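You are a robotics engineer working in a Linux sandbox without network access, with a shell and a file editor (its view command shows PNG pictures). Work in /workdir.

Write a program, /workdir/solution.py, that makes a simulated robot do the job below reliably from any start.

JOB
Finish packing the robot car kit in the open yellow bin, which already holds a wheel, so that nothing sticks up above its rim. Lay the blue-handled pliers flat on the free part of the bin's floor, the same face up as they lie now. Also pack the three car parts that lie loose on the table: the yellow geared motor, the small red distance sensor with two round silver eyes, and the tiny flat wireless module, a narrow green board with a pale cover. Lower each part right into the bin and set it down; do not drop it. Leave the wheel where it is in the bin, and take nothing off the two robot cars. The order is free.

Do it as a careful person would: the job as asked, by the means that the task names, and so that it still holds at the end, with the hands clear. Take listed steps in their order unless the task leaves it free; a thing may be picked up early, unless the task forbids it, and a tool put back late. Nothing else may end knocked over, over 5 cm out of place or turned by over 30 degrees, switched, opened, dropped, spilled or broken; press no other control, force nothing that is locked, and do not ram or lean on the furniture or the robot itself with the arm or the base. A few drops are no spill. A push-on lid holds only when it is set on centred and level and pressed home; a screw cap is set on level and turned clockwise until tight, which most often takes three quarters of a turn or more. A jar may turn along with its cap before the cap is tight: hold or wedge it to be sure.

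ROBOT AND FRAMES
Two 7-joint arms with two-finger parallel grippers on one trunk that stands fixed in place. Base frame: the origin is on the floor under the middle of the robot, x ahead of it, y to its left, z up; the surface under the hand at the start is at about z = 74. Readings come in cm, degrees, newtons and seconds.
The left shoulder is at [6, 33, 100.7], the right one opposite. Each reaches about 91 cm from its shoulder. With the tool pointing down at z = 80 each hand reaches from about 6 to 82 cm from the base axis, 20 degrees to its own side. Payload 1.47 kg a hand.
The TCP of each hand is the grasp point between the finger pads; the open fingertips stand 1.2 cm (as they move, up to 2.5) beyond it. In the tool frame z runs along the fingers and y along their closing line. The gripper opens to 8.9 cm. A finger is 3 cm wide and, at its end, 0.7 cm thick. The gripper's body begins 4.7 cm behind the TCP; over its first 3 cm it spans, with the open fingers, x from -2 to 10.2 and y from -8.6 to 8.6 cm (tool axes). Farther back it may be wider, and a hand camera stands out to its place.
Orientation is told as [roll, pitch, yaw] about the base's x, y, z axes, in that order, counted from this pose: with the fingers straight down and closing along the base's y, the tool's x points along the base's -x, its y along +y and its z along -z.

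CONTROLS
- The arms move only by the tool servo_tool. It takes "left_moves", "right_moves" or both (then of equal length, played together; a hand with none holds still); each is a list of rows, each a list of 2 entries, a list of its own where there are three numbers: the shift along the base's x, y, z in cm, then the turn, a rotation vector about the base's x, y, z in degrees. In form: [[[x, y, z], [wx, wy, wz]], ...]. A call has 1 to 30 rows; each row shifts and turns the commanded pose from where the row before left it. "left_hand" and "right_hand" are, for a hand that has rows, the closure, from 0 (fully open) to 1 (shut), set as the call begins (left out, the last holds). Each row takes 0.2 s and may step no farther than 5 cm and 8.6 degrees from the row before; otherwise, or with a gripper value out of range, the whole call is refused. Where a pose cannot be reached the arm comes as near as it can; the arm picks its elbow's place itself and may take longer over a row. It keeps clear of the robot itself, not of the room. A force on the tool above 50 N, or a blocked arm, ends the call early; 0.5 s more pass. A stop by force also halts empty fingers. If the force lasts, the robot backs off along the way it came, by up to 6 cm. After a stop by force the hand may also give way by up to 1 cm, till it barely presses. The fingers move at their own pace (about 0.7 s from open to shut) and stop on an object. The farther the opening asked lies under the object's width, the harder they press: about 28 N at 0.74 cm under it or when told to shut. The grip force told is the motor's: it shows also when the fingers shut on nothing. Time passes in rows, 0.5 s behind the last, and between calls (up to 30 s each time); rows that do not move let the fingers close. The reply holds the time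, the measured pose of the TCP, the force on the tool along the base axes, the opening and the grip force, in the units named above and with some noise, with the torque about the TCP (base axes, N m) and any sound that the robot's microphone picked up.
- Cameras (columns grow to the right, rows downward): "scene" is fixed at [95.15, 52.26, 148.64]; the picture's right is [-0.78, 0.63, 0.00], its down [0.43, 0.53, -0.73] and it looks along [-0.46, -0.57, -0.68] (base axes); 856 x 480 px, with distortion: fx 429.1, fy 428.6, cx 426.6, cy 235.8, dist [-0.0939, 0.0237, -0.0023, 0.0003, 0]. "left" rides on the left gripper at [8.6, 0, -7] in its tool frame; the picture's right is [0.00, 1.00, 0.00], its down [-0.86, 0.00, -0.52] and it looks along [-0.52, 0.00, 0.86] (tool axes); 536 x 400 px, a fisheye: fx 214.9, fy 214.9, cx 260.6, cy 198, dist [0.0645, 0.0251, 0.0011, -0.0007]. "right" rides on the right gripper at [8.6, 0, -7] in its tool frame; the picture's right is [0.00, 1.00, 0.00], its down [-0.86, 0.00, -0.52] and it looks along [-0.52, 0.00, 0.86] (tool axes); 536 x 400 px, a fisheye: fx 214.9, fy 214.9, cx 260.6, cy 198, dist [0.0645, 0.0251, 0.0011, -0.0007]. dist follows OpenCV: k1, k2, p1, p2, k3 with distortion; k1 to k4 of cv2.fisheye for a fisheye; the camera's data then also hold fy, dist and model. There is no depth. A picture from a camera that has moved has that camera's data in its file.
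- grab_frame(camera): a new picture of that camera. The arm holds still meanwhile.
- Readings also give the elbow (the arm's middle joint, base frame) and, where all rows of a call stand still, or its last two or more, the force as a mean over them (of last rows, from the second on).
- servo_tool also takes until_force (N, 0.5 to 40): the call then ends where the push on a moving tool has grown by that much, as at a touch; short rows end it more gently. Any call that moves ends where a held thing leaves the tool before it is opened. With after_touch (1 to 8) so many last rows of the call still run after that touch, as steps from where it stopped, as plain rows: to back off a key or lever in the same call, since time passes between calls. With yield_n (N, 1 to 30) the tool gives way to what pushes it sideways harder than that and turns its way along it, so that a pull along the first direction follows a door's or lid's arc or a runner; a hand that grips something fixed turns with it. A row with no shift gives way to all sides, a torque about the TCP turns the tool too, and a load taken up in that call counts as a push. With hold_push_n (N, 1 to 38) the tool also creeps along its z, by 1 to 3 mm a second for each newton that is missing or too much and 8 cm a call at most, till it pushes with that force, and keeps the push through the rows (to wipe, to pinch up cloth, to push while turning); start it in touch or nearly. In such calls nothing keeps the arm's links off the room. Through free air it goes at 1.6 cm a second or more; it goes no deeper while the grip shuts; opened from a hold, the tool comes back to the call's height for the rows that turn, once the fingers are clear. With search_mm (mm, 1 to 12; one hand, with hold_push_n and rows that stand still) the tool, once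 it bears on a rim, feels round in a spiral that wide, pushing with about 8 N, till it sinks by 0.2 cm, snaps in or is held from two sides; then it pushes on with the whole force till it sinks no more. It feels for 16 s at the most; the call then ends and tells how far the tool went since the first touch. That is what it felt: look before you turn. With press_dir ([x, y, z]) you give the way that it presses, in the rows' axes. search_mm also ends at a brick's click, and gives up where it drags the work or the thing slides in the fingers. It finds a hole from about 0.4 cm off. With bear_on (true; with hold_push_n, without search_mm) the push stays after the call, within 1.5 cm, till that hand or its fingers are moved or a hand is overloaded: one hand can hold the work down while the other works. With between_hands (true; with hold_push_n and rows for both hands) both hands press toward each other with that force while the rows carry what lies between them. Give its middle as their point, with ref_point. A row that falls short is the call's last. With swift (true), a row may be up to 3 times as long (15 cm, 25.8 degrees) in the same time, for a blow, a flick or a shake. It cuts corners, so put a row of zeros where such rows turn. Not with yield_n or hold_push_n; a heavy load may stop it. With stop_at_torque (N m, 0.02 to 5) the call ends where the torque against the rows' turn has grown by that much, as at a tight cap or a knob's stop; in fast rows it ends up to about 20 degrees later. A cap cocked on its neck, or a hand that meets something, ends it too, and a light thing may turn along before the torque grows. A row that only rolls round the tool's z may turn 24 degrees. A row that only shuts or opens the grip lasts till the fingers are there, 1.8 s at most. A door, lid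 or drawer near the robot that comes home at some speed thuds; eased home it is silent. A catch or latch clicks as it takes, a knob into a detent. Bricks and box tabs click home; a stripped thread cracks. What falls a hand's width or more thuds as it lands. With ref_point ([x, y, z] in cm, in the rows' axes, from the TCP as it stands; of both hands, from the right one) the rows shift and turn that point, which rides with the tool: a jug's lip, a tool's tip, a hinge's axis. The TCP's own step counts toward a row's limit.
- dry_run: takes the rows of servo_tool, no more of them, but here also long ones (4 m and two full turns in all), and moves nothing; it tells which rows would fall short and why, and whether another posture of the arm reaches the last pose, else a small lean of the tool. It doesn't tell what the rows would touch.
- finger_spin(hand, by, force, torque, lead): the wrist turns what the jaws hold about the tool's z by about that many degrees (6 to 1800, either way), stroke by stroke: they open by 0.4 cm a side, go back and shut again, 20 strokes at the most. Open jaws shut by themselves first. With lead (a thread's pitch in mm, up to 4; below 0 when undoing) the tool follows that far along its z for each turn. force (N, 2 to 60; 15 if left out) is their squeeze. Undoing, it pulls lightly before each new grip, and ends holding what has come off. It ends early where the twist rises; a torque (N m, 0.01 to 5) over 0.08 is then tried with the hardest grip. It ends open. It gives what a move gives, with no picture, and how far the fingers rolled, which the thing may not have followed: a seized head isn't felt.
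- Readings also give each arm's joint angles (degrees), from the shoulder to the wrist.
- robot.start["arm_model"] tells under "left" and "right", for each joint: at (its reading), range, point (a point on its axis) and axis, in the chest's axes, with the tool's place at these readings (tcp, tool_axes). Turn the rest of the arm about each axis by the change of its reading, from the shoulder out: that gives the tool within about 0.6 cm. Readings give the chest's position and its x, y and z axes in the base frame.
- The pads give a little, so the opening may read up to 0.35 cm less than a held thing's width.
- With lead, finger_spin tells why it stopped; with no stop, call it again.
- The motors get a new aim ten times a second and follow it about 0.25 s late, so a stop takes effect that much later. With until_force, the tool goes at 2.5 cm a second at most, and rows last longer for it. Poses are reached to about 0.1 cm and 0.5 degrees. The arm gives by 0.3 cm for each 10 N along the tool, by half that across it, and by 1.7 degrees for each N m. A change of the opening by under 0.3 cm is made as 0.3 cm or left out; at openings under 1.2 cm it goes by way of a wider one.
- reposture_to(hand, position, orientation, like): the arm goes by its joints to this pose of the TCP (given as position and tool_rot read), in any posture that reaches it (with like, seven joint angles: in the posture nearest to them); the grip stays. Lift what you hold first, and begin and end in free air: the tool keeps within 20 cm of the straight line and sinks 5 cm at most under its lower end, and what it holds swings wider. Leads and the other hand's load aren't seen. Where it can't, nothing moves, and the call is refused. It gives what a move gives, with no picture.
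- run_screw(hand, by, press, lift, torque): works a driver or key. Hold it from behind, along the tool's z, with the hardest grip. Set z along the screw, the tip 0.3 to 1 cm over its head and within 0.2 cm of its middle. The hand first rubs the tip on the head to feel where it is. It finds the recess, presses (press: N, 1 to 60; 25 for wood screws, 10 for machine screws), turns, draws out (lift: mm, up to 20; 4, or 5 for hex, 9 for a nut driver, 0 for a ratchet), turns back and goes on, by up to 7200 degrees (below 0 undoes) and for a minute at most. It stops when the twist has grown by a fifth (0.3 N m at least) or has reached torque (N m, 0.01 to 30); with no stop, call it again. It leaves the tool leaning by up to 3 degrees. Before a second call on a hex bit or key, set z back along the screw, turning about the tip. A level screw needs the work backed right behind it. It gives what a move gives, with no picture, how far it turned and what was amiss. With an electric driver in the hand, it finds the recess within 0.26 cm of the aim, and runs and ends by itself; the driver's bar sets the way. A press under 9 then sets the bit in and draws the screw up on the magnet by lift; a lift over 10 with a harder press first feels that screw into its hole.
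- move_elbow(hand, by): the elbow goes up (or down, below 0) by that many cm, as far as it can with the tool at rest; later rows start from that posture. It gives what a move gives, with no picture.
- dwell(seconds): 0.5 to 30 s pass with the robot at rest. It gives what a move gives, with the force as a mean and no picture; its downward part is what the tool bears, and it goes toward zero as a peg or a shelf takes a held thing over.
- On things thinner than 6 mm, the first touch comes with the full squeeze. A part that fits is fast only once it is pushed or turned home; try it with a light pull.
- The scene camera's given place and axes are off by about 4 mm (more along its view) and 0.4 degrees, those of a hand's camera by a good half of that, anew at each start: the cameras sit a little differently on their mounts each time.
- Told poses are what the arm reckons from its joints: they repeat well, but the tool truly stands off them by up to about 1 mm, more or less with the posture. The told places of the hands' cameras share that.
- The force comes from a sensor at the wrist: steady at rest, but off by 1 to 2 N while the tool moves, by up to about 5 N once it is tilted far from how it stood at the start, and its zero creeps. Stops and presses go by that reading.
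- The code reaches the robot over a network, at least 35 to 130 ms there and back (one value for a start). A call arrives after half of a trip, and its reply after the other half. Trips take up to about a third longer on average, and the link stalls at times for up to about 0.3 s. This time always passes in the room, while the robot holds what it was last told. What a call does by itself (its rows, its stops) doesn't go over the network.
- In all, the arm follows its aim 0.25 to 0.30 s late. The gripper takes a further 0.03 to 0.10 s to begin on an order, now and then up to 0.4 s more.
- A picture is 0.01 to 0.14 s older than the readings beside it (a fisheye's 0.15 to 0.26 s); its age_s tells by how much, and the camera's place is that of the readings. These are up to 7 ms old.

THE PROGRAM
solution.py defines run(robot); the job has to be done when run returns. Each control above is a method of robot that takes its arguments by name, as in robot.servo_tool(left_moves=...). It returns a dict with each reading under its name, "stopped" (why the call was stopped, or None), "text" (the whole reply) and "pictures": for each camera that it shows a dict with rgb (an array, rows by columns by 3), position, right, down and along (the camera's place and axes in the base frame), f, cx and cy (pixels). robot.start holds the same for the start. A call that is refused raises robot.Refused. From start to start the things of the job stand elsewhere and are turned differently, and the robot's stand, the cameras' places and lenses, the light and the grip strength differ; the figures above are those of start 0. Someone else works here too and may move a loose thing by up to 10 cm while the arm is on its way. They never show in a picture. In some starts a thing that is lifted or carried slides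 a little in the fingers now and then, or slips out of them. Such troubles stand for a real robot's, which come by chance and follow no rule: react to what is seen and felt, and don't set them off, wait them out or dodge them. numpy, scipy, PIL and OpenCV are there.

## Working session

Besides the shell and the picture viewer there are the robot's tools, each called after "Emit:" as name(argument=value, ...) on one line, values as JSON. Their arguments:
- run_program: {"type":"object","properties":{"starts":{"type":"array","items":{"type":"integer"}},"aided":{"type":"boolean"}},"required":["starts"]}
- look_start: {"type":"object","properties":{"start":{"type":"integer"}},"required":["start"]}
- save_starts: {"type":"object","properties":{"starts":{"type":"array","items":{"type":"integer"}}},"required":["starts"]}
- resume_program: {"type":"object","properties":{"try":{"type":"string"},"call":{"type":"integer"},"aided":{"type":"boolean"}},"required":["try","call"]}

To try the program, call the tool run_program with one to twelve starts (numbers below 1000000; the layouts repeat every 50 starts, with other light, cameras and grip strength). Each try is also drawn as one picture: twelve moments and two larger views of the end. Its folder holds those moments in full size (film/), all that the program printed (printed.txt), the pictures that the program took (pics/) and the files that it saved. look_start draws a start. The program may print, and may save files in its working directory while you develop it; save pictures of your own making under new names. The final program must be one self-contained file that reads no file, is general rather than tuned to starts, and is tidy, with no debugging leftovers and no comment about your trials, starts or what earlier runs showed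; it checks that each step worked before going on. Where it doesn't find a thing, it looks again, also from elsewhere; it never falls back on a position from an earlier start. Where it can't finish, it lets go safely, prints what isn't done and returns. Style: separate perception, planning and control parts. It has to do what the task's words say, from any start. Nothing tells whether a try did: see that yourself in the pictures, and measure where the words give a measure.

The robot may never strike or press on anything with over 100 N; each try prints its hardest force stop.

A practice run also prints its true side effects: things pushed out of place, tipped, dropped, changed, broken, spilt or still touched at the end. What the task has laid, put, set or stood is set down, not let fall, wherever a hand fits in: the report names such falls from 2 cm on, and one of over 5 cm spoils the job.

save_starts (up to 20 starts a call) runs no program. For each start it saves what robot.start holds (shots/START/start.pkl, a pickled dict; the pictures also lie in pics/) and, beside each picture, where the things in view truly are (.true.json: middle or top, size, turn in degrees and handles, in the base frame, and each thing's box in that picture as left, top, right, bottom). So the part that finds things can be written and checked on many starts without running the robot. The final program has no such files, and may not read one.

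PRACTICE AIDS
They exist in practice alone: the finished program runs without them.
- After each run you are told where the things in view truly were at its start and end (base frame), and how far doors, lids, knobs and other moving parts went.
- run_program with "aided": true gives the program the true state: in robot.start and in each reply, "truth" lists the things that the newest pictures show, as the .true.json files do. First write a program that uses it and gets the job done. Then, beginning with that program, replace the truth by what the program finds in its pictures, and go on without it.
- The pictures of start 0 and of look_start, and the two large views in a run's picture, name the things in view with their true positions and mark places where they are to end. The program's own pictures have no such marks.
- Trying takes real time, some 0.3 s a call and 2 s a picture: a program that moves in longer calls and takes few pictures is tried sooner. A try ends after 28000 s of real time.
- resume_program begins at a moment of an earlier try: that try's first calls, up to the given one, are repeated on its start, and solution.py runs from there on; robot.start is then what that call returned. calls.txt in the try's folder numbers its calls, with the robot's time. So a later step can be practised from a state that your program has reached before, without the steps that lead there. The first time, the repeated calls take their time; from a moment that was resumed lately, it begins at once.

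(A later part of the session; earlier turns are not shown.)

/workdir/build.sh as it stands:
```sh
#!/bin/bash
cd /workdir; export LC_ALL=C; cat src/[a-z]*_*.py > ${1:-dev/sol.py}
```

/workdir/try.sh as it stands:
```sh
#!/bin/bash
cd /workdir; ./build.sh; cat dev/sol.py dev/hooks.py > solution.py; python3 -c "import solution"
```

Emit:
run_program(starts=[40,41,42,43,44,45,46,47,48,49])

```text
start 40: the program ran to its end; ended at 509 s after 258 calls; force stops 0; side effects: none; picture: runs/059_start40/film.png
truly, at the start (base frame, cm): pliers middle [50.1, 9.8, 74.8], turned -149.0 degrees; parts bin top [31.0, 15.0, 74.4], turned 0.0 degrees; wireless module middle [81.6, 16.1, 74.3], turned 103.0 degrees; parts bin middle [31.0, 15.0, 80.2], turned 0.0 degrees; geared motor middle [36.5, -25.3, 75.1], turned 125.0 degrees; distance sensor middle [64.5, 12.3, 74.9], turned -13.0 degrees; marker pen middle [48.0, 31.0, 74.9], turned -70.0 degrees; cross screwdriver middle [47.5, 48.0, 75.5], turned -78.0 degrees; spare wheel middle [34.4, 20.5, 75.6], turned -90.0 degrees; empty tape core middle [48.5, -10.5, 74.9], turned -90.0 degrees; jumper wire middle [77.1, 37.7, 81.0]; computer power plug middle [70.1, 36.2, 74.4], turned -54.0 degrees; tester plunger middle [52.5, -17.3, 75.9], slid to -0.0 (shut 0.0, open 0.8); jumper wire middle [77.9, 17.3, 82.7]; jumper wire middle [79.1, 34.8, 80.0]; insulating tape middle [54.0, -4.0, 74.9], turned -90.0 degrees
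truly, at the end (base frame, cm): pliers middle [28.9, 14.0, 75.2], turned 85.0 degrees; parts bin top [31.0, 15.0, 74.4], turned 0.0 degrees; wireless module middle [81.6, 16.1, 74.3], turned 103.0 degrees; parts bin middle [31.0, 15.0, 80.2], turned 0.0 degrees; geared motor middle [34.2, 14.1, 75.5], turned 90.0 degrees; distance sensor middle [34.6, 10.5, 75.3], turned -4.0 degrees; sponge middle [38.5, -59.0, 75.6]; cross screwdriver middle [47.5, 48.0, 75.5], turned -78.0 degrees; alkaline battery middle [50.5, -45.4, 75.1], turned 0.0 degrees; rechargeable battery middle [50.5, -40.0, 75.1], turned 0.0 degrees; alkaline battery middle [51.1, -42.7, 75.1], turned 0.0 degrees; blue battery tray middle [50.5, -40.0, 75.1], turned -90.0 degrees; rechargeable battery middle [51.1, -37.3, 75.1], turned 0.0 degrees; spare wheel middle [34.4, 20.5, 75.6], turned -90.0 degrees; rechargeable battery middle [50.5, -34.6, 75.1], turned 0.0 degrees; marker pen middle [48.0, 31.0, 74.9], turned -70.0 degrees
truly, parts that move: tester plunger slides from 0 (shut) to 8 (open) mm: -0 at the start, -0 to -0 on the way, -0 at the end; test wheel turns from 0 (shut) to 360 (open) degrees: -0 at the start, -0 to -0 on the way, -0 at the end; voltage dial turns from 0 (shut) to 270 (open) degrees: 0 at the start, 0 to 0 on the way, 0 at the end; supply switch turns from -12 (shut) to 12 (open) degrees: -12 at the start, -12 to -12 on the way, -12 at the end; station switch turns from -12 (shut) to 12 (open) degrees: -12 at the start, -12 to -12 on the way, -12 at the end; temperature dial turns from 0 (shut) to 270 (open) degrees: 0 at the start, 0 to 0 on the way, 0 at the end; caster wheel turns from 0 (shut) to 360 (open) degrees: 2.8 at the start, 2.8 to 2.8 on the way, 2.8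 at the end; upload button slides from 0 (shut) to 1 (open) mm: -0 at the start, -0 to -0 on the way, -0 at the end
wireless module: it is not to be seen
Not done: wireless module

start 41: the program ran to its end; ended at 361 s after 158 calls; force stops 0; side effects: none; picture: runs/059_start41/film.png
truly, at the start (base frame, cm): pliers middle [52.9, 4.1, 74.8], turned 110.0 degrees; parts bin top [36.0, 10.0, 74.4], turned 0.0 degrees; wireless module middle [80.5, 3.0, 74.3], turned 27.0 degrees; parts bin middle [36.0, 10.0, 80.2], turned 0.0 degrees; geared motor middle [40.8, -8.2, 75.1], turned -32.0 degrees; distance sensor middle [67.1, 9.6, 74.9], turned -17.0 degrees; spare wheel middle [39.4, 15.5, 75.6], turned -90.0 degrees; empty tape core middle [53.5, -15.5, 74.9], turned -90.0 degrees; tester plunger middle [57.5, -22.3, 75.9], slid to -0.0 (shut 0.0, open 0.8); insulating tape middle [59.0, -9.0, 74.9], turned -90.0 degrees; battery tester middle [57.5, -26.5, 75.3], turned -90.0 degrees; marker pen middle [53.0, 26.0, 74.9], turned -70.0 degrees
truly, at the end (base frame, cm): pliers middle [34.0, 8.7, 75.2], turned 85.0 degrees; parts bin top [36.0, 10.0, 74.4], turned 0.0 degrees; wireless module middle [39.0, 2.2, 74.7], turned -32.0 degrees; parts bin middle [36.0, 10.0, 80.2], turned 0.0 degrees; geared motor middle [39.2, 9.6, 75.5], turned 89.0 degrees; distance sensor middle [38.3, 5.5, 75.3], turned -18.0 degrees; kitchen scale tare button middle [32.4, 68.5, 75.9], slid to -0.0 (shut 0.0, open 0.2); sponge middle [43.5, -64.0, 75.6]; cross screwdriver middle [52.5, 43.0, 75.5], turned -78.0 degrees; rechargeable battery middle [55.5, -45.0, 75.1], turned 0.0 degrees; rechargeable battery middle [55.5, -39.6, 75.1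], turned 0.0 degrees; alkaline battery middle [55.5, -50.4, 75.1], turned 0.0 degrees; rechargeable battery middle [56.1, -42.3, 75.1], turned 0.0 degrees; blue battery tray middle [55.5, -45.0, 75.1], turned -90.0 degrees; alkaline battery middle [56.1, -47.7, 75.1], turned 0.0 degrees
truly, parts that move: tester plunger slides from 0 (shut) to 8 (open) mm: -0 at the start, -0 to -0 on the way, -0 at the end; kitchen scale tare button slides from 0 (shut) to 2 (open) mm: -0 at the start, -0 to -0 on the way, -0 at the end; test wheel turns from 0 (shut) to 360 (open) degrees: -0 at the start, -0 to -0 on the way, -0 at the end; voltage dial turns from 0 (shut) to 270 (open) degrees: 0 at the start, 0 to 0 on the way, 0 at the end; supply switch turns from -12 (shut) to 12 (open) degrees: -12 at the start, -12 to -12 on the way, -12 at the end; drive wheel turns from 0 (shut) to 360 (open) degrees: -0 at the start, -0 to -0 on the way, -0 at the end; caster wheel turns from 0 (shut) to 360 (open) degrees: 2.8 at the start, 2.8 to 2.8 on the way, 2.8 at the end
Everything is packed.

start 42: the program ran to its end; ended at 418 s after 190 calls; force stops 0; side effects: none; picture: runs/059_start42/film.png
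truly, at the start (base frame, cm): pliers middle [61.9, 1.8, 74.8], turned -89.0 degrees; parts bin top [46.0, 15.0, 74.4], turned 0.0 degrees; wireless module middle [83.8, 15.4, 74.3], turned -141.0 degrees; parts bin middle [46.0, 15.0, 80.2], turned 0.0 degrees; geared motor middle [57.5, -17.2, 75.1], turned -76.0 degrees; distance sensor middle [75.1, 13.9, 74.9], turned -15.0 degrees; empty tape core middle [63.5, -10.5, 74.9], turned -90.0 degrees; spare wheel middle [49.4, 20.5, 75.6], turned -90.0 degrees; tester plunger middle [67.5, -17.3, 75.9], slid to -0.0 (shut 0.0, open 0.8)
truly, at the end (base frame, cm): pliers middle [61.9, 1.8, 74.8], turned -89.0 degrees; parts bin top [46.0, 15.0, 74.4], turned 0.0 degrees; wireless module middle [48.8, 7.7, 74.7], turned 87.0 degrees; parts bin middle [46.0, 15.0, 80.2], turned 0.0 degrees; geared motor middle [49.1, 14.6, 75.5], turned 90.0 degrees; distance sensor middle [49.6, 10.4, 75.3], turned -7.0 degrees
truly, parts that move: tester plunger slides from 0 (shut) to 8 (open) mm: -0 at the start, -0 to -0 on the way, -0 at the end; test wheel turns from 0 (shut) to 360 (open) degrees: -0 at the start, -0 to -0 on the way, -0 at the end; voltage dial turns from 0 (shut) to 270 (open) degrees: 0 at the start, 0 to 0 on the way, 0 at the end; supply switch turns from -12 (shut) to 12 (open) degrees: -12 at the start, -12 to -12 on the way, -12 at the end; caster wheel turns from 0 (shut) to 360 (open) degrees: 2.8 at the start, 2.8 to 2.8 on the way, 2.8 at the end; drive wheel turns from 0 (shut) to 360 (open) degrees: -0 at the start, -0 to -0 on the way, -0 at the end
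pliers: there is no room for the hand at it
geared motor: the fingers closed to 0.0 cm
Not done: pliers

start 43: the program ran to its end; ended at 373 s after 160 calls; force stops 0; side effects: none; picture: runs/059_start43/film.png
truly, at the start (base frame, cm): pliers middle [68.5, 11.6, 74.8], turned -157.0 degrees; parts bin top [46.0, 15.0, 74.4], turned 0.0 degrees; wireless module middle [85.0, 23.0, 74.3], turned -38.0 degrees; parts bin middle [46.0, 15.0, 80.2], turned 0.0 degrees; geared motor middle [35.9, -13.0, 75.1], turned -179.0 degrees; distance sensor middle [80.2, 3.5, 74.9], turned -77.0 degrees; spare wheel middle [49.4, 20.5, 75.6], turned -90.0 degrees; marker pen middle [63.0, 31.0, 74.9], turned -70.0 degrees
truly, at the end (base frame, cm): pliers middle [44.1, 13.1, 75.2], turned 85.0 degrees; parts bin top [46.0, 15.0, 74.4], turned 0.0 degrees; wireless module middle [50.0, 6.9, 74.7], turned -19.0 degrees; parts bin middle [46.0, 15.0, 80.2], turned 0.0 degrees; geared motor middle [49.4, 14.1, 75.5], turned 138.0 degrees; distance sensor middle [49.6, 8.5, 75.6], turned -19.0 degrees
truly, parts that move: tester plunger slides from 0 (shut) to 8 (open) mm: -0 at the start, -0 to -0 on the way, -0 at the end; test wheel turns from 0 (shut) to 360 (open) degrees: -0 at the start, -0 to -0 on the way, -0 at the end; voltage dial turns from 0 (shut) to 270 (open) degrees: 0 at the start, 0 to 0 on the way, 0 at the end; supply switch turns from -12 (shut) to 12 (open) degrees: -12 at the start, -12 to -12 on the way, -12 at the end; upload button slides from 0 (shut) to 1 (open) mm: -0 at the start, -0 to -0 on the way, -0 at the end; drive wheel turns from 0 (shut) to 360 (open) degrees: -0 at the start, -0 to -0 on the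 way, -0 at the end
Everything is packed.

start 44: the program ran to its end; ended at 532 s after 218 calls; force stops 0; side effects: none; picture: runs/059_start44/film.png
truly, at the start (base frame, cm): pliers middle [72.5, 3.7, 74.8], turned -155.0 degrees; parts bin top [51.0, 10.0, 74.4], turned 0.0 degrees; wireless module middle [80.3, 12.7, 74.3], turned -179.0 degrees; parts bin middle [51.0, 10.0, 80.2], turned 0.0 degrees; geared motor middle [45.8, -30.6, 75.1], turned -8.0 degrees; distance sensor middle [82.2, -22.8, 74.9], turned -85.0 degrees; spare wheel middle [54.4, 15.5, 75.6], turned -90.0 degrees; empty tape core middle [68.5, -15.5, 74.9], turned -90.0 degrees; tester plunger middle [72.5, -22.3, 75.9], slid to -0.0 (shut 0.0, open 0.8)
truly, at the end (base frame, cm): pliers middle [49.3, 8.6, 75.2], turned 81.0 degrees; parts bin top [51.0, 10.0, 74.4], turned 0.0 degrees; wireless module middle [53.1, 3.0, 74.7], turned 146.0 degrees; parts bin middle [51.0, 10.0, 80.2], turned 0.0 degrees; geared motor middle [54.5, 9.0, 75.5], turned 138.0 degrees; distance sensor middle [54.1, 3.5, 75.5], turned -108.0 degrees
truly, parts that move: tester plunger slides from 0 (shut) to 8 (open) mm: -0 at the start, -0 to -0 on the way, -0 at the end; kitchen scale tare button slides from 0 (shut) to 2 (open) mm: -0 at the start, -0 to -0 on the way, -0 at the end; test wheel turns from 0 (shut) to 360 (open) degrees: -0 at the start, -0 to -0 on the way, -0 at the end; voltage dial turns from 0 (shut) to 270 (open) degrees: 0 at the start, 0 to 0 on the way, 0 at the end; run button slides from 0 (shut) to 2 (open) mm: -0 at the start, -0 to -0 on the way, -0 at the end; upload button slides from 0 (shut) to 1 (open) mm: -0 at the start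, -0 to -0 on the way, -0 at the end; drive wheel turns from 0 (shut) to 360 (open) degrees: -0 at the start, -0 to -0 on the way, -0 at the end
wireless module: the fingers closed to 0.0 cm
Everything is packed.

start 45: the program ran to its end; ended at 374 s after 161 calls; force stops 0; side effects: none; picture: runs/059_start45/film.png
truly, at the start (base frame, cm): pliers middle [64.3, 14.9, 74.8], turned 30.0 degrees; parts bin top [46.0, 15.0, 74.4], turned 0.0 degrees; wireless module middle [87.0, 24.6, 74.3], turned -171.0 degrees; parts bin middle [46.0, 15.0, 80.2], turned 0.0 degrees; geared motor middle [58.0, -17.3, 75.1], turned 117.0 degrees; distance sensor middle [80.1, 15.6, 74.9], turned 82.0 degrees; empty tape core middle [63.5, -10.5, 74.9], turned -90.0 degrees; spare wheel middle [49.4, 20.5, 75.6], turned -90.0 degrees; tester plunger middle [67.5, -17.3, 75.9], slid to -0.0 (shut 0.0, open 0.8)
truly, at the end (base frame, cm): pliers middle [43.7, 13.6, 75.2], turned 86.0 degrees; parts bin top [46.0, 15.0, 74.4], turned 0.0 degrees; wireless module middle [46.7, 7.0, 74.7], turned 124.0 degrees; parts bin middle [46.0, 15.0, 80.2], turned 0.0 degrees; geared motor middle [49.4, 14.4, 75.5], turned 90.0 degrees; distance sensor middle [49.8, 10.5, 75.3], turned 176.0 degrees
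truly, parts that move: tester plunger slides from 0 (shut) to 8 (open) mm: -0 at the start, -0 to -0 on the way, -0 at the end; test wheel turns from 0 (shut) to 360 (open) degrees: -0 at the start, -0 to -0 on the way, -0 at the end; voltage dial turns from 0 (shut) to 270 (open) degrees: 0 at the start, 0 to 0 on the way, 0 at the end; supply switch turns from -12 (shut) to 12 (open) degrees: -12 at the start, -12 to -12 on the way, -12 at the end; upload button slides from 0 (shut) to 1 (open) mm: -0 at the start, -0 to -0 on the way, -0 at the end; caster wheel turns from 0 (shut) to 360 (open) degrees: 2.8 at the start, 2.8 to 2.8 on the way, 2.8 at the end; drive wheel turns from 0 (shut) to 360 (open) degrees: -0 at the start, -0 to -0 on the way, -0 at the end
Everything is packed.

start 46: the program ran to its end; ended at 440 s after 190 calls; force stops 0; side effects: none; picture: runs/059_start46/film.png
truly, at the start (base frame, cm): pliers middle [41.1, -4.4, 74.8], turned 3.0 degrees; parts bin top [36.0, 20.0, 74.4], turned 0.0 degrees; wireless module middle [77.8, 7.4, 74.3], turned -57.0 degrees; parts bin middle [36.0, 20.0, 80.2], turned 0.0 degrees; geared motor middle [33.0, -18.4, 75.1], turned -42.0 degrees; distance sensor middle [65.8, -6.4, 74.9], turned 174.0 degrees; empty tape core middle [53.5, -5.5, 74.9], turned -90.0 degrees; spare wheel middle [39.4, 25.5, 75.6], turned -90.0 degrees; tester plunger middle [57.5, -12.3, 75.9], slid to -0.0 (shut 0.0, open 0.8); battery tester middle [57.5, -16.5, 75.3], turned -90.0 degrees; insulating tape middle [59.0, 1.0, 74.9], turned -90.0 degrees
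truly, at the end (base frame, cm): pliers middle [32.5, 18.4, 75.2], turned -85.0 degrees; parts bin top [36.0, 20.0, 74.4], turned 0.0 degrees; wireless module middle [39.0, 12.2, 74.7], turned -33.0 degrees; parts bin middle [36.0, 20.0, 80.2], turned 0.0 degrees; geared motor middle [39.4, 18.8, 75.5], turned 138.0 degrees; distance sensor middle [37.6, 13.4, 75.5], turned 90.0 degrees; sponge middle [43.5, -54.0, 75.6]; spare wheel middle [39.4, 25.5, 75.6], turned -90.0 degrees; cross screwdriver middle [52.5, 53.0, 75.5], turned -78.0 degrees; marker pen middle [53.0, 36.0, 74.9], turned -70.0 degrees; alkaline battery middle [55.5, -40.4, 75.1], turned 0.0 degrees
truly, parts that move: tester plunger slides from 0 (shut) to 8 (open) mm: -0 at the start, -0 to -0 on the way, -0 at the end; upload button slides from 0 (shut) to 1 (open) mm: -0 at the start, -0 to -0 on the way, -0 at the end; charger lid turns from 0 (shut) to 105 (open) degrees: -0 at the start, -0 to -0 on the way, -0 at the end; test wheel turns from 0 (shut) to 360 (open) degrees: -0 at the start, -0 to -0 on the way, -0 at the end; voltage dial turns from 0 (shut) to 270 (open) degrees: 0 at the start, 0 to 0 on the way, 0 at the end; station switch turns from -12 (shut) to 12 (open) degrees: -12 at the start, -12 to -12 on the way, -12 at the end; temperature dial turns from 0 (shut) to 270 (open) degrees: 0 at the start, 0 to 0 on the way, 0 at the end; run button slides from 0 (shut) to 2 (open) mm: -0 at the start, -0 to -0 on the way, -0 at the end
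distance sensor: the bin is not where it was
Everything is packed.

start 47: the program ran to its end; ended at 1726 s after 1009 calls; force stops 0; side effects: none; picture: runs/059_start47/film.png
truly, at the start (base frame, cm): pliers middle [57.7, 13.3, 74.8], turned -2.0 degrees; parts bin top [36.0, 10.0, 74.4], turned 0.0 degrees; wireless module middle [87.3, 18.6, 74.3], turned -76.0 degrees; parts bin middle [36.0, 10.0, 80.2], turned 0.0 degrees; geared motor middle [36.9, -15.9, 75.1], turned -96.0 degrees; distance sensor middle [72.2, 8.3, 74.9], turned -46.0 degrees; spare wheel middle [39.4, 15.5, 75.6], turned -90.0 degrees; empty tape core middle [53.5, -15.5, 74.9], turned -90.0 degrees; marker pen middle [53.0, 26.0, 74.9], turned -70.0 degrees; insulating tape middle [59.0, -9.0, 74.9], turned -90.0 degrees; tester plunger middle [57.5, -22.3, 75.9], slid to -0.0 (shut 0.0, open 0.8); battery tester middle [57.5, -26.5, 75.3], turned -90.0 degrees; cross screwdriver middle [52.5, 43.0, 75.5], turned -78.0 degrees
truly, at the end (base frame, cm): pliers middle [32.4, 8.4, 75.2], turned -86.0 degrees; parts bin top [36.0, 10.0, 74.4], turned 0.0 degrees; wireless module middle [38.1, 2.1, 74.7], turned 74.0 degrees; parts bin middle [36.0, 10.0, 80.2], turned 0.0 degrees; geared motor middle [39.2, 9.0, 75.5], turned 90.0 degrees; distance sensor middle [39.6, 5.8, 75.3], turned -3.0 degrees; kitchen scale tare button middle [32.4, 68.5, 75.9], slid to -0.0 (shut 0.0, open 0.2); sponge middle [43.5, -64.0, 75.6]; cross screwdriver middle [52.5, 43.0, 75.5], turned -78.0 degrees; rechargeable battery middle [55.5, -45.0, 75.1], turned 0.0 degrees; rechargeable battery middle [55.5, -39.6, 75.1], turned 0.0 degrees; alkaline battery middle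 [55.5, -50.4, 75.1], turned 0.0 degrees; rechargeable battery middle [56.1, -42.3, 75.1], turned 0.0 degrees; alkaline battery middle [56.1, -47.7, 75.1], turned 0.0 degrees; blue battery tray middle [55.5, -45.0, 75.1], turned -90.0 degrees
truly, parts that move: tester plunger slides from 0 (shut) to 8 (open) mm: -0 at the start, -0 to -0 on the way, -0 at the end; kitchen scale tare button slides from 0 (shut) to 2 (open) mm: -0 at the start, -0 to -0 on the way, -0 at the end; test wheel turns from 0 (shut) to 360 (open) degrees: -0 at the start, -0 to -0 on the way, -0 at the end; voltage dial turns from 0 (shut) to 270 (open) degrees: 0 at the start, 0 to 0 on the way, 0 at the end; supply switch turns from -12 (shut) to 12 (open) degrees: -12 at the start, -12 to -12 on the way, -12 at the end; upload button slides from 0 (shut) to 1 (open) mm: -0 at the start, -0 to -0 on the way, -0 at the end; drive wheel turns from 0 (shut) to 360 (open) degrees: -0 at the start, -0 to -0 on the way, -0 at the end; run button slides from 0 (shut) to 2 (open) mm: -0 at the start, -0 to -0 on the way, -0 at the end
wireless module: it does not lie as it did
pliers: they push the clutter along
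Everything is packed.

start 48: the program ran to its end; ended at 2482 s after 1418 calls; force stops 0; side effects: none; picture: runs/059_start48/film.png
truly, at the start (base frame, cm): pliers middle [52.8, 9.0, 74.8], turned 178.0 degrees; parts bin top [31.0, 15.0, 74.4], turned 0.0 degrees; wireless module middle [81.8, 24.3, 74.3], turned -10.0 degrees; parts bin middle [31.0, 15.0, 80.2], turned 0.0 degrees; geared motor middle [37.2, -6.6, 75.1], turned -135.0 degrees; distance sensor middle [62.1, -18.5, 74.9], turned -79.0 degrees; empty tape core middle [48.5, -10.5, 74.9], turned -90.0 degrees; tester plunger middle [52.5, -17.3, 75.9], slid to -0.0 (shut 0.0, open 0.8); insulating tape middle [54.0, -4.0, 74.9], turned -90.0 degrees; battery tester middle [52.5, -21.5, 75.3], turned -90.0 degrees; spare wheel middle [34.4, 20.5, 75.6], turned -90.0 degrees
truly, at the end (base frame, cm): pliers middle [27.4, 13.3, 75.2], turned -86.0 degrees; parts bin top [31.0, 15.0, 74.4], turned 0.0 degrees; wireless module middle [34.1, 6.6, 74.7], turned 68.0 degrees; parts bin middle [31.0, 15.0, 80.2], turned 0.0 degrees; geared motor middle [33.9, 14.1, 75.5], turned -90.0 degrees; distance sensor middle [34.2, 10.3, 75.3], turned 177.0 degrees; sponge middle [38.5, -59.0, 75.6]; cross screwdriver middle [47.5, 48.0, 75.5], turned -78.0 degrees; alkaline battery middle [50.5, -45.4, 75.1], turned 0.0 degrees; rechargeable battery middle [50.5, -40.0, 75.1], turned 0.0 degrees; alkaline battery middle [51.1, -42.7, 75.1], turned 0.0 degrees; blue battery tray middle [50.5, -40.0, 75.1], turned -90.0 degrees; rechargeable battery middle [51.1, -37.3, 75.1], turned 0.0 degrees; spare wheel middle [34.4, 20.5, 75.6], turned -90.0 degrees; rechargeable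 battery middle [50.5, -34.6, 75.1], turned 0.0 degrees; marker pen middle [48.0, 31.0, 74.9], turned -70.0 degrees
truly, parts that move: tester plunger slides from 0 (shut) to 8 (open) mm: -0 at the start, -0 to -0 on the way, -0 at the end; test wheel turns from 0 (shut) to 360 (open) degrees: -0 at the start, -0 to -0 on the way, -0 at the end; voltage dial turns from 0 (shut) to 270 (open) degrees: 0 at the start, 0 to 0 on the way, 0 at the end; supply switch turns from -12 (shut) to 12 (open) degrees: -12 at the start, -12 to -12 on the way, -12 at the end; station switch turns from -12 (shut) to 12 (open) degrees: -12 at the start, -12 to -12 on the way, -12 at the end; run button slides from 0 (shut) to 2 (open) mm: -0 at the start, -0 to -0 on the way, -0 at the end; drive wheel turns from 0 (shut) to 360 (open) degrees: -0 at the start, -0 to -0 on the way, -0 at the end; caster fork turns from 0 (shut) to 360 (open) degrees: -0.3 at the start, -12.2 to 16.4 on the way, 1.6 at the end
pliers: they push the clutter along
pliers: they push the clutter along
pliers: they push the clutter along
geared motor: the fingers closed to 0.0 cm
distance sensor: it does not lie as it did
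Everything is packed.

start 49: the program ran to its end; ended at 397 s after 162 calls; force stops 0; side effects: none; picture: runs/059_start49/film.png
truly, at the start (base frame, cm): pliers middle [63.5, -0.9, 74.8], turned 178.0 degrees; parts bin top [41.0, 5.0, 74.4], turned 0.0 degrees; wireless module middle [77.7, 12.0, 74.3], turned 92.0 degrees; parts bin middle [41.0, 5.0, 80.2], turned 0.0 degrees; geared motor middle [68.0, -22.3, 75.1], turned 47.0 degrees; distance sensor middle [71.8, -11.1, 74.9], turned -54.0 degrees; spare wheel middle [44.4, 10.5, 75.6], turned -90.0 degrees; marker pen middle [58.0, 21.0, 74.9], turned -70.0 degrees; empty tape core middle [58.5, -20.5, 74.9], turned -90.0 degrees
truly, at the end (base frame, cm): pliers middle [39.0, 3.2, 75.2], turned 82.0 degrees; parts bin top [41.0, 5.0, 74.4], turned 0.0 degrees; wireless module middle [44.5, -1.5, 74.7], turned -76.0 degrees; parts bin middle [41.0, 5.0, 80.2], turned 0.0 degrees; geared motor middle [44.3, 3.4, 75.5], turned 138.0 degrees; distance sensor middle [43.0, -2.2, 75.5], turned 56.0 degrees; kitchen scale tare button middle [37.4, 63.5, 75.9], slid to -0.0 (shut 0.0, open 0.2)
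truly, parts that move: kitchen scale tare button slides from 0 (shut) to 2 (open) mm: -0 at the start, -0 to -0 on the way, -0 at the end; tester plunger slides from 0 (shut) to 8 (open) mm: -0 at the start, -0 to -0 on the way, -0 at the end; test wheel turns from 0 (shut) to 360 (open) degrees: -0 at the start, -0 to -0 on the way, -0 at the end; caster wheel turns from 0 (shut) to 360 (open) degrees: 2.8 at the start, 2.8 to 2.8 on the way, 2.8 at the end; upload button slides from 0 (shut) to 1 (open) mm: -0 at the start, -0 to -0 on the way, -0 at the end; drive wheel turns from 0 (shut) to 360 (open) degrees: -0 at the start, -0 to -0 on the way, -0 at the end
Everything is packed.
```

```bash
cd /workdir; ./try.sh
```

```text
(no output)
```

Emit:
run_program(starts=[40,42,46,47,48], aided=true)

```text
start 40: the program ran to its end; ended at 484 s after 257 calls; force stops 0; side effects: none; picture: runs/060_start40/film.png
truly, at the start (base frame, cm): pliers middle [50.1, 9.8, 74.8], turned -149.0 degrees; parts bin top [31.0, 15.0, 74.4], turned 0.0 degrees; wireless module middle [81.6, 16.1, 74.3], turned 103.0 degrees; parts bin middle [31.0, 15.0, 80.2], turned 0.0 degrees; geared motor middle [36.5, -25.3, 75.1], turned 125.0 degrees; distance sensor middle [64.5, 12.3, 74.9], turned -13.0 degrees; marker pen middle [48.0, 31.0, 74.9], turned -70.0 degrees; cross screwdriver middle [47.5, 48.0, 75.5], turned -78.0 degrees; spare wheel middle [34.4, 20.5, 75.6], turned -90.0 degrees; empty tape core middle [48.5, -10.5, 74.9], turned -90.0 degrees; jumper wire middle [77.1, 37.7, 81.0]; computer power plug middle [70.1, 36.2, 74.4], turned -54.0 degrees; tester plunger middle [52.5, -17.3, 75.9], slid to -0.0 (shut 0.0, open 0.8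); jumper wire middle [77.9, 17.3, 82.7]; jumper wire middle [79.1, 34.8, 80.0]; insulating tape middle [54.0, -4.0, 74.9], turned -90.0 degrees
truly, at the end (base frame, cm): pliers middle [28.9, 13.2, 75.2], turned 86.0 degrees; parts bin top [31.0, 15.0, 74.4], turned 0.0 degrees; wireless module middle [81.6, 16.1, 74.3], turned 103.0 degrees; parts bin middle [31.0, 15.0, 80.2], turned 0.0 degrees; geared motor middle [34.3, 14.3, 75.5], turned 90.0 degrees; distance sensor middle [34.5, 10.8, 75.3], turned -4.0 degrees; sponge middle [38.5, -59.0, 75.6]; cross screwdriver middle [47.5, 48.0, 75.5], turned -78.0 degrees; alkaline battery middle [50.5, -45.4, 75.1], turned 0.0 degrees; rechargeable battery middle [50.5, -40.0, 75.1], turned 0.0 degrees; alkaline battery middle [51.1, -42.7, 75.1], turned 0.0 degrees; blue battery tray middle [50.5, -40.0, 75.1], turned -90.0 degrees; rechargeable battery middle [51.1, -37.3, 75.1], turned 0.0 degrees; spare wheel middle [34.4, 20.5, 75.6], turned -90.0 degrees; rechargeable battery middle [50.5, -34.6, 75.1], turned 0.0 degrees; marker pen middle [48.0, 31.0, 74.9], turned -70.0 degrees
truly, parts that move: tester plunger slides from 0 (shut) to 8 (open) mm: -0 at the start, -0 to -0 on the way, -0 at the end; test wheel turns from 0 (shut) to 360 (open) degrees: -0 at the start, -0 to -0 on the way, -0 at the end; voltage dial turns from 0 (shut) to 270 (open) degrees: 0 at the start, 0 to 0 on the way, 0 at the end; supply switch turns from -12 (shut) to 12 (open) degrees: -12 at the start, -12 to -12 on the way, -12 at the end; station switch turns from -12 (shut) to 12 (open) degrees: -12 at the start, -12 to -12 on the way, -12 at the end; temperature dial turns from 0 (shut) to 270 (open) degrees: 0 at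 the start, 0 to 0 on the way, 0 at the end; caster wheel turns from 0 (shut) to 360 (open) degrees: 2.8 at the start, 2.8 to 2.8 on the way, 2.8 at the end; upload button slides from 0 (shut) to 1 (open) mm: -0 at the start, -0 to -0 on the way, -0 at the end

start 42: the program ran to its end; ended at 359 s after 167 calls; force stops 0; side effects: none; picture: runs/060_start42/film.png
truly, at the start (base frame, cm): pliers middle [61.9, 1.8, 74.8], turned -89.0 degrees; parts bin top [46.0, 15.0, 74.4], turned 0.0 degrees; wireless module middle [83.8, 15.4, 74.3], turned -141.0 degrees; parts bin middle [46.0, 15.0, 80.2], turned 0.0 degrees; geared motor middle [57.5, -17.2, 75.1], turned -76.0 degrees; distance sensor middle [75.1, 13.9, 74.9], turned -15.0 degrees; empty tape core middle [63.5, -10.5, 74.9], turned -90.0 degrees; spare wheel middle [49.4, 20.5, 75.6], turned -90.0 degrees; tester plunger middle [67.5, -17.3, 75.9], slid to -0.0 (shut 0.0, open 0.8)
truly, at the end (base frame, cm): pliers middle [61.9, 1.8, 74.8], turned -89.0 degrees; parts bin top [46.0, 15.0, 74.4], turned 0.0 degrees; wireless module middle [47.6, 8.1, 74.7], turned 88.0 degrees; parts bin middle [46.0, 15.0, 80.2], turned 0.0 degrees; geared motor middle [48.9, 14.5, 75.5], turned -92.0 degrees; distance sensor middle [49.4, 10.7, 75.3], turned -8.0 degrees; sponge middle [53.5, -59.0, 75.6]
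truly, parts that move: tester plunger slides from 0 (shut) to 8 (open) mm: -0 at the start, -0 to -0 on the way, -0 at the end; test wheel turns from 0 (shut) to 360 (open) degrees: -0 at the start, -0 to -0 on the way, -0 at the end; voltage dial turns from 0 (shut) to 270 (open) degrees: 0 at the start, 0 to 0 on the way, 0 at the end; supply switch turns from -12 (shut) to 12 (open) degrees: -12 at the start, -12 to -12 on the way, -12 at the end; caster wheel turns from 0 (shut) to 360 (open) degrees: 2.8 at the start, 2.8 to 2.8 on the way, 2.8 at the end; drive wheel turns from 0 (shut) to 360 (open) degrees: -0 at the start, -0 to -0 on the way, -0 at the end

start 46: the program ran to its end; ended at 400 s after 179 calls; force stops 0; side effects: none; picture: runs/060_start46/film.png
truly, at the start (base frame, cm): pliers middle [41.1, -4.4, 74.8], turned 3.0 degrees; parts bin top [36.0, 20.0, 74.4], turned 0.0 degrees; wireless module middle [77.8, 7.4, 74.3], turned -57.0 degrees; parts bin middle [36.0, 20.0, 80.2], turned 0.0 degrees; geared motor middle [33.0, -18.4, 75.1], turned -42.0 degrees; distance sensor middle [65.8, -6.4, 74.9], turned 174.0 degrees; empty tape core middle [53.5, -5.5, 74.9], turned -90.0 degrees; spare wheel middle [39.4, 25.5, 75.6], turned -90.0 degrees; tester plunger middle [57.5, -12.3, 75.9], slid to -0.0 (shut 0.0, open 0.8); battery tester middle [57.5, -16.5, 75.3], turned -90.0 degrees; insulating tape middle [59.0, 1.0, 74.9], turned -90.0 degrees
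truly, at the end (base frame, cm): pliers middle [32.4, 18.4, 75.2], turned -85.0 degrees; parts bin top [36.0, 20.0, 74.4], turned 0.0 degrees; wireless module middle [39.1, 12.2, 74.7], turned -33.0 degrees; parts bin middle [36.0, 20.0, 80.2], turned 0.0 degrees; geared motor middle [39.3, 20.1, 75.5], turned -93.0 degrees; distance sensor middle [38.7, 16.5, 75.3], turned -4.0 degrees; sponge middle [43.5, -54.0, 75.6]; spare wheel middle [39.4, 25.7, 75.6], turned -90.0 degrees; cross screwdriver middle [52.5, 53.0, 75.5], turned -78.0 degrees; marker pen middle [53.0, 36.0, 74.9], turned -70.0 degrees; alkaline battery middle [55.5, -40.4, 75.1], turned 0.0 degrees
truly, parts that move: tester plunger slides from 0 (shut) to 8 (open) mm: -0 at the start, -0 to -0 on the way, -0 at the end; upload button slides from 0 (shut) to 1 (open) mm: -0 at the start, -0 to -0 on the way, -0 at the end; charger lid turns from 0 (shut) to 105 (open) degrees: -0 at the start, -0 to -0 on the way, -0 at the end; test wheel turns from 0 (shut) to 360 (open) degrees: -0 at the start, -0 to -0 on the way, -0 at the end; voltage dial turns from 0 (shut) to 270 (open) degrees: 0 at the start, 0 to 0 on the way, 0 at the end; station switch turns from -12 (shut) to 12 (open) degrees: -12 at the start, -12 to -12 on the way, -12 at the end; temperature dial turns from 0 (shut) to 270 (open) degrees: 0 at the start, 0 to 0 on the way, 0 at the end; run button slides from 0 (shut) to 2 (open) mm: -0 at the start, -0 to -0 on the way, -0 at the end

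start 47: the program ran to its end; ended at 2240 s after 1295 calls; force stops 0; side effects: none; picture: runs/060_start47/film.png
truly, at the start (base frame, cm): pliers middle [57.7, 13.3, 74.8], turned -2.0 degrees; parts bin top [36.0, 10.0, 74.4], turned 0.0 degrees; wireless module middle [87.3, 18.6, 74.3], turned -76.0 degrees; parts bin middle [36.0, 10.0, 80.2], turned 0.0 degrees; geared motor middle [36.9, -15.9, 75.1], turned -96.0 degrees; distance sensor middle [72.2, 8.3, 74.9], turned -46.0 degrees; spare wheel middle [39.4, 15.5, 75.6], turned -90.0 degrees; empty tape core middle [53.5, -15.5, 74.9], turned -90.0 degrees; marker pen middle [53.0, 26.0, 74.9], turned -70.0 degrees; insulating tape middle [59.0, -9.0, 74.9], turned -90.0 degrees; tester plunger middle [57.5, -22.3, 75.9], slid to -0.0 (shut 0.0, open 0.8); battery tester middle [57.5, -26.5, 75.3], turned -90.0 degrees; cross screwdriver middle [52.5, 43.0, 75.5], turned -78.0 degrees
truly, at the end (base frame, cm): pliers middle [32.2, 8.4, 75.2], turned -86.0 degrees; parts bin top [36.0, 10.0, 74.4], turned 0.0 degrees; wireless module middle [38.1, 2.0, 74.7], turned 75.0 degrees; parts bin middle [36.0, 10.0, 80.2], turned 0.0 degrees; geared motor middle [39.3, 9.4, 75.5], turned 90.0 degrees; distance sensor middle [39.8, 5.8, 75.3], turned -4.0 degrees; kitchen scale tare button middle [32.4, 68.5, 75.9], slid to -0.0 (shut 0.0, open 0.2); sponge middle [43.5, -64.0, 75.6]; cross screwdriver middle [52.5, 43.0, 75.5], turned -78.0 degrees; rechargeable battery middle [55.5, -45.0, 75.1], turned 0.0 degrees; rechargeable battery middle [55.5, -39.6, 75.1], turned 0.0 degrees; alkaline battery middle [55.5, -50.4, 75.1], turned 0.0 degrees; rechargeable battery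 middle [56.1, -42.3, 75.1], turned 0.0 degrees; alkaline battery middle [56.1, -47.7, 75.1], turned 0.0 degrees; blue battery tray middle [55.5, -45.0, 75.1], turned -90.0 degrees
truly, parts that move: tester plunger slides from 0 (shut) to 8 (open) mm: -0 at the start, -0 to -0 on the way, -0 at the end; kitchen scale tare button slides from 0 (shut) to 2 (open) mm: -0 at the start, -0 to -0 on the way, -0 at the end; test wheel turns from 0 (shut) to 360 (open) degrees: -0 at the start, -0 to -0 on the way, -0 at the end; voltage dial turns from 0 (shut) to 270 (open) degrees: 0 at the start, 0 to 0 on the way, 0 at the end; supply switch turns from -12 (shut) to 12 (open) degrees: -12 at the start, -12 to -12 on the way, -12 at the end; upload button slides from 0 (shut) to 1 (open) mm: -0 at the start, -0 to -0 on the way, -0 at the end; drive wheel turns from 0 (shut) to 360 (open) degrees: -0 at the start, -0 to -0 on the way, -0 at the end; run button slides from 0 (shut) to 2 (open) mm: -0 at the start, -0 to -0 on the way, -0 at the end

start 48: the program ran to its end; ended at 1795 s after 898 calls; force stops 0; side effects: none; picture: runs/060_start48/film.png
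truly, at the start (base frame, cm): pliers middle [52.8, 9.0, 74.8], turned 178.0 degrees; parts bin top [31.0, 15.0, 74.4], turned 0.0 degrees; wireless module middle [81.8, 24.3, 74.3], turned -10.0 degrees; parts bin middle [31.0, 15.0, 80.2], turned 0.0 degrees; geared motor middle [37.2, -6.6, 75.1], turned -135.0 degrees; distance sensor middle [62.1, -18.5, 74.9], turned -79.0 degrees; empty tape core middle [48.5, -10.5, 74.9], turned -90.0 degrees; tester plunger middle [52.5, -17.3, 75.9], slid to -0.0 (shut 0.0, open 0.8); insulating tape middle [54.0, -4.0, 74.9], turned -90.0 degrees; battery tester middle [52.5, -21.5, 75.3], turned -90.0 degrees; spare wheel middle [34.4, 20.5, 75.6], turned -90.0 degrees
truly, at the end (base frame, cm): pliers middle [26.5, 13.4, 75.2], turned -91.0 degrees; parts bin top [31.0, 15.0, 74.4], turned 0.0 degrees; wireless module middle [81.8, 24.3, 74.3], turned -10.0 degrees; parts bin middle [31.0, 15.0, 80.2], turned 0.0 degrees; geared motor middle [34.0, 14.4, 75.5], turned 90.0 degrees; distance sensor middle [34.5, 10.6, 75.3], turned -174.0 degrees; sponge middle [38.5, -59.0, 75.6]; cross screwdriver middle [47.5, 48.0, 75.5], turned -78.0 degrees; alkaline battery middle [50.5, -45.4, 75.1], turned 0.0 degrees; rechargeable battery middle [50.5, -40.0, 75.1], turned 0.0 degrees; alkaline battery middle [51.1, -42.7, 75.1], turned 0.0 degrees; blue battery tray middle [50.5, -40.0, 75.1], turned -90.0 degrees; rechargeable battery middle [51.1, -37.3, 75.1], turned 0.0 degrees; spare wheel middle [34.4, 20.5, 75.6], turned -90.0 degrees; rechargeable battery middle [50.5, -34.6, 75.1], turned 0.0 degrees; marker pen middle [48.0, 31.0, 74.9], turned -70.0 degrees
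truly, parts that move: tester plunger slides from 0 (shut) to 8 (open) mm: -0 at the start, -0 to -0 on the way, -0 at the end; test wheel turns from 0 (shut) to 360 (open) degrees: -0 at the start, -0 to -0 on the way, -0 at the end; voltage dial turns from 0 (shut) to 270 (open) degrees: 0 at the start, 0 to 0 on the way, 0 at the end; supply switch turns from -12 (shut) to 12 (open) degrees: -12 at the start, -12 to -12 on the way, -12 at the end; station switch turns from -12 (shut) to 12 (open) degrees: -12 at the start, -12 to -12 on the way, -12 at the end; caster wheel turns from 0 (shut) to 360 (open) degrees: 2.8 at the start, -31.2 to 2.8 on the way, -12.2 at the end; upload button slides from 0 (shut) to 1 (open) mm: -0 at the start, -0 to -0 on the way, -0 at the end; drive wheel turns from 0 (shut) to 360 (open) degrees: -0 at the start, -0 to -0 on the way, -0 at the end
```

View /workdir/runs/059_start42/film.png

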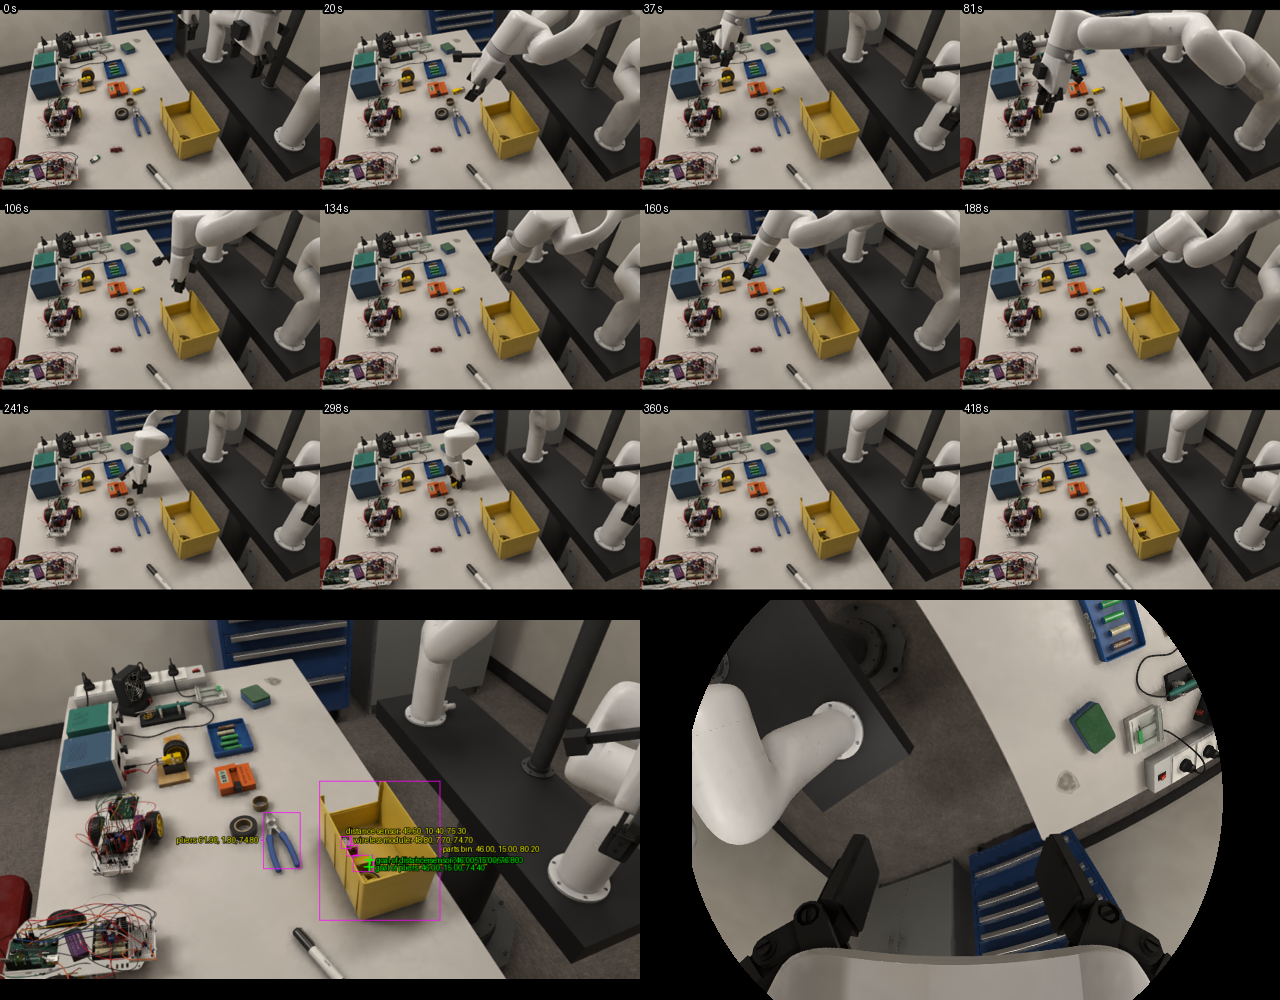

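```bash
cd /workdir; dev/lg.sh 060 | cut -c1-1500; ls runs/060_start42/*.gz runs/060_start40/*.gz
```

```text
== 060_start40 [484|257]
  gear r w1.83 s0 t0 l0 st0.00
  dist l w1.6 s0 t10 l0 st0.08 <it is not to be seen in search @178> search #12-43 -
  plie l w1.44 s0 t-10 l0 st0.08 c#44:0.91 low-0.09 ok:True
  gear r w1.83 s0 t0 l0 st0.00 c#47:0.79 low-0.01 ok:True
  dist l w1.6 s0 t10 l0 st0.08 c#50:0.75 low-0.14 ok:True
== 060_start42 [358|167]
  gear r w1.83 s0 t10 l0 st0.37
  dist l w1.6 s0 t10 l0 st0.19
  wire l w1.6 s0 t-30 l0 st0.80 c#12:0.77 low-0.15 ok:True <there is no room for the hand at it in  @113>
  gear r w1.83 s0 t10 l0 st0.33 c#27:0.81 low-0.01 ok:True
  dist l w1.6 s0 t10 l0 st0.19 c#30:0.76 low-0.26 ok:True
== 060_start46 [400|179]
  gear r w1.83 s0 t0 l0 st0.00
  dist r w1.6 s0 t10 l0 st0.08
  wire l w1.6 s0 t40 l0 st2.43 c#18:0.87 low-0.14 ok:True
  plie l w1.44 s0 t10 l0 st0.08 c#21:0.94 low-0.09 ok:True
  gear r w1.83 s0 t20 l0 st0.32 c#24:0.88 <stopped in row 14 (right hand): the force on the tool change in pinch @115> search #25-27 0.74 [ 27.98 -18.8 ]
  gear r w1.83 s0 t0 l0 st0.00 c#28:0.82 low0.22 ok:True
  dist r w1.6 s0 t0 l0 st0.00 c#31:0.79 low-0.14 ok:True !! Everything is packed.
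== 060_start47 [2240|1295]
  gear r w1.83 s0 t0 l0 st0.00
  dist l w1.6 s0 t10 l0 st0.39 search #12-42 0.57 [61.43 53.56]
  wire l w1.6 s-30 t10 l0 st2.66 <it does not lie as it did in close_in @198> search #50-83 0.66 [87.75 18.34]
  dist l w1.6 s0 t10 l0 st0.34 c#93:0.84 low-0.12 ok:True
  plie l w1.44 s0 t10 l0 st0.08 c#96:0.93 low-0.01 !! LAID READY left 2.0 61 -20 0.00 [67.26 15.78] search #106-108 0.92 [67.53 15.66] c#109:0.93 !! RAKE l u-5 tilt 46 Pull [-20, 15, 13, 13, 6] from [87.7 18.3] to [73.7 23.5] <they push the clutter along in  @526> !! car moved max 1.4 end 1.4 low-0.02 search #112-114 0.92 [67.27 15.63]
  plie l w1.44 s0 t10 l0 st0.08 c#115:0.94 low0.02 !! LAID READY left 2.0 61 -20 0.00 [67.3  15.69] search #116-149 0.65 [87.76 18.41] search #159-161 0.92 [67.53 15.73] c#162:0.93 !! RAKE l u-5 tilt 47 Sweep [10, 15, -1, 6.2, 60, 13, 6] from [87.8 18.4] to [75.6 26.9] <they push the clutter along in  @806> !! car moved max 2.2 end 2.2 low-0.01 search #165-167 0.92 [67.49 15.37]
  plie l w1.44 s0 t10 l0 st0.08 c#168:0.93 low0.01 !! LAID READY left 2.0 55 10 0.00 [70.19 17.2 ] search #169-202 0.64 [87.77 18.46] search #212-214 0.92 [70.37 17.27] c#215:0.89 !! RAKE l u-3 tilt -17 Pull [0, 9, 13, 11, 6] from [87.8 18.5] to [78.8 18.5] !! car moved max 2.2 end 2.2 low-0.02 search #218-220 0.81 [78.58 18.73]
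  wire l w3.8 s0 t-30 l0 st1.99 FETCH c#227:0.81 low-0.04 search #228-230 0.85 [64.13  2.33]
  wire l w1.6 s0 t0 l0 st0.00 c#231:0.88 low-0.12 ok:True search #234-236 0.92 [68.48 17.57]
  plie l w1.44 s0 t10 l0 st0.08 c#237:0.93 low-0.08 ok:True
  gear r w1.83 s0 t10 l0 st0.08 c#240:0.84 low0.00 ok:True !! Everything is packed.
== 060_start48 [1795|898]
  gear r w1.83 s0 t0 l0 st0.00
  dist r w1.6 s0 t10 l0 st0.62 search #12-33 0.60 [82.   24.22]
  plie l w1.44 s0 t10 l0 st0.08 c#44:0.94 low0.00 !! LAID READY left 2.0 55 10 0.00 [61.24  8.12] search #55-57 0.92 [61.36  8.05] c#58:0.93 !! RAKE l u-5 tilt 46 Sweep [10, 15, -1, 6.2, 60, 13, 6] from [82.  24.2] to [69.9 32.8] <they push the clutter along in  @283> !! car moved max 1.4 end 1.1 low0.40 search #61-63 0.79 [64.68  8.28]
  plie l w1.44 s0 t10 l0 st0.08 <it does not lie as it did in close_in @310> !! LAID READY left 2.0 55 10 0.81 [65.28  7.9 ] search #65-98 0.68 [82.07 24.23]
  plie l w1.44 s0 t10 l0 st0.08 c#109:0.77 <stopped in row 14 (left hand): the force on the tool changed in pinch @508> !! LAID READY left 2.0 55 -5 0.00 [65.28  8.04] search #120-122 0.80 [64.69  8.24] c#123:0.78 !! RAKE l u-5 tilt 40 Pull [-5, 12, 13, 13, 6] from [82.1 24.2] to [70.1 25.3] HELD(#124 w 1.37 err [0.3  2.38 1.33] -26 tilt 23/19) <they have swung open in measure_load @576> !! car moved max 0.0 end 1.1 HELD(#125 w 1.37 err [0.4  2.38 1.32] -26 tilt 23/19) low0.46 search #126-128 0.79 [64.19  7.89]
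  plie l w1.44 s0 t10 l0 st0.08 c#129:0.75 <the fingertips did not meet the surface where it should be in pinch @607> !! LAID READY left 2.0 55 -5 0.00 [64.44  7.93] search #140-142 0.78 [64.37  7.93] c#143:0.76 !! RAKE l u-5 tilt 40 Pull [-5, 12, 13, 13, 6] from [82.1 24.2] to [70.1 25.3] HELD(#144 w 1.37 err [0.29 2.47 1.58] -25 tilt 23/19) <they have swung open in measure_load @676> !! car moved max 0.0 end 1.1 HELD(#145 w 1.37 err [0.29 2.47 1.57] -25 tilt 22/19) low0.65 search #146-148 0.78 [64.43  7.98]
  plie l w1.44 s0 t-10 l0 st0.08 c#149:0.77 <the fingertips did not meet the surface where it should be in pinch @707> !! LAID READY left 2.0 55 -5 0.00 [64.46  7.9 ] search #160-162 0.77 [64.47  7.94] c#163:0.76 !! RAKE l u-5 tilt 40 Pull [-5, 12, 13, 13, 6] from [82.1 24.2] to [70.1 25.3] HELD(#164 w 1.37 err [0.18 2.44 1.38] -26 tilt 22/19) <they have swung open in measure_load @775> !! car moved max 0.0 end 1.1 HELD(#165 w 1.37 err [0.18 2.44 1.38] -26 tilt 22/19) low0.54 search #166-168 0.78 [64.48  6.61]
  plie l w1.44 s0 t10 l0 st0.48 c#169:0.75 <the fingers closed to 0.0 cm in pinch @808> !! LAID READY left 2.0 55 -5 0.00 [64.44  6.49] <there is no room for the hand at it in  @810> search #170-172 0.79 [64.33  6.5 ]
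  plie l w1.44 s0 t-10 l0 st0.08 c#173:0.76 low0.04 ok:True
  gear r w1.83 s0 t0 l0 st0.00 c#176:0.81 low0.01 ok:True
  dist r w1.6 s0 t10 l0 st0.52 c#179:0.86 low-0.11 ok:True
runs/060_start40/scene178.gz
runs/060_start42/scene113.gz
```

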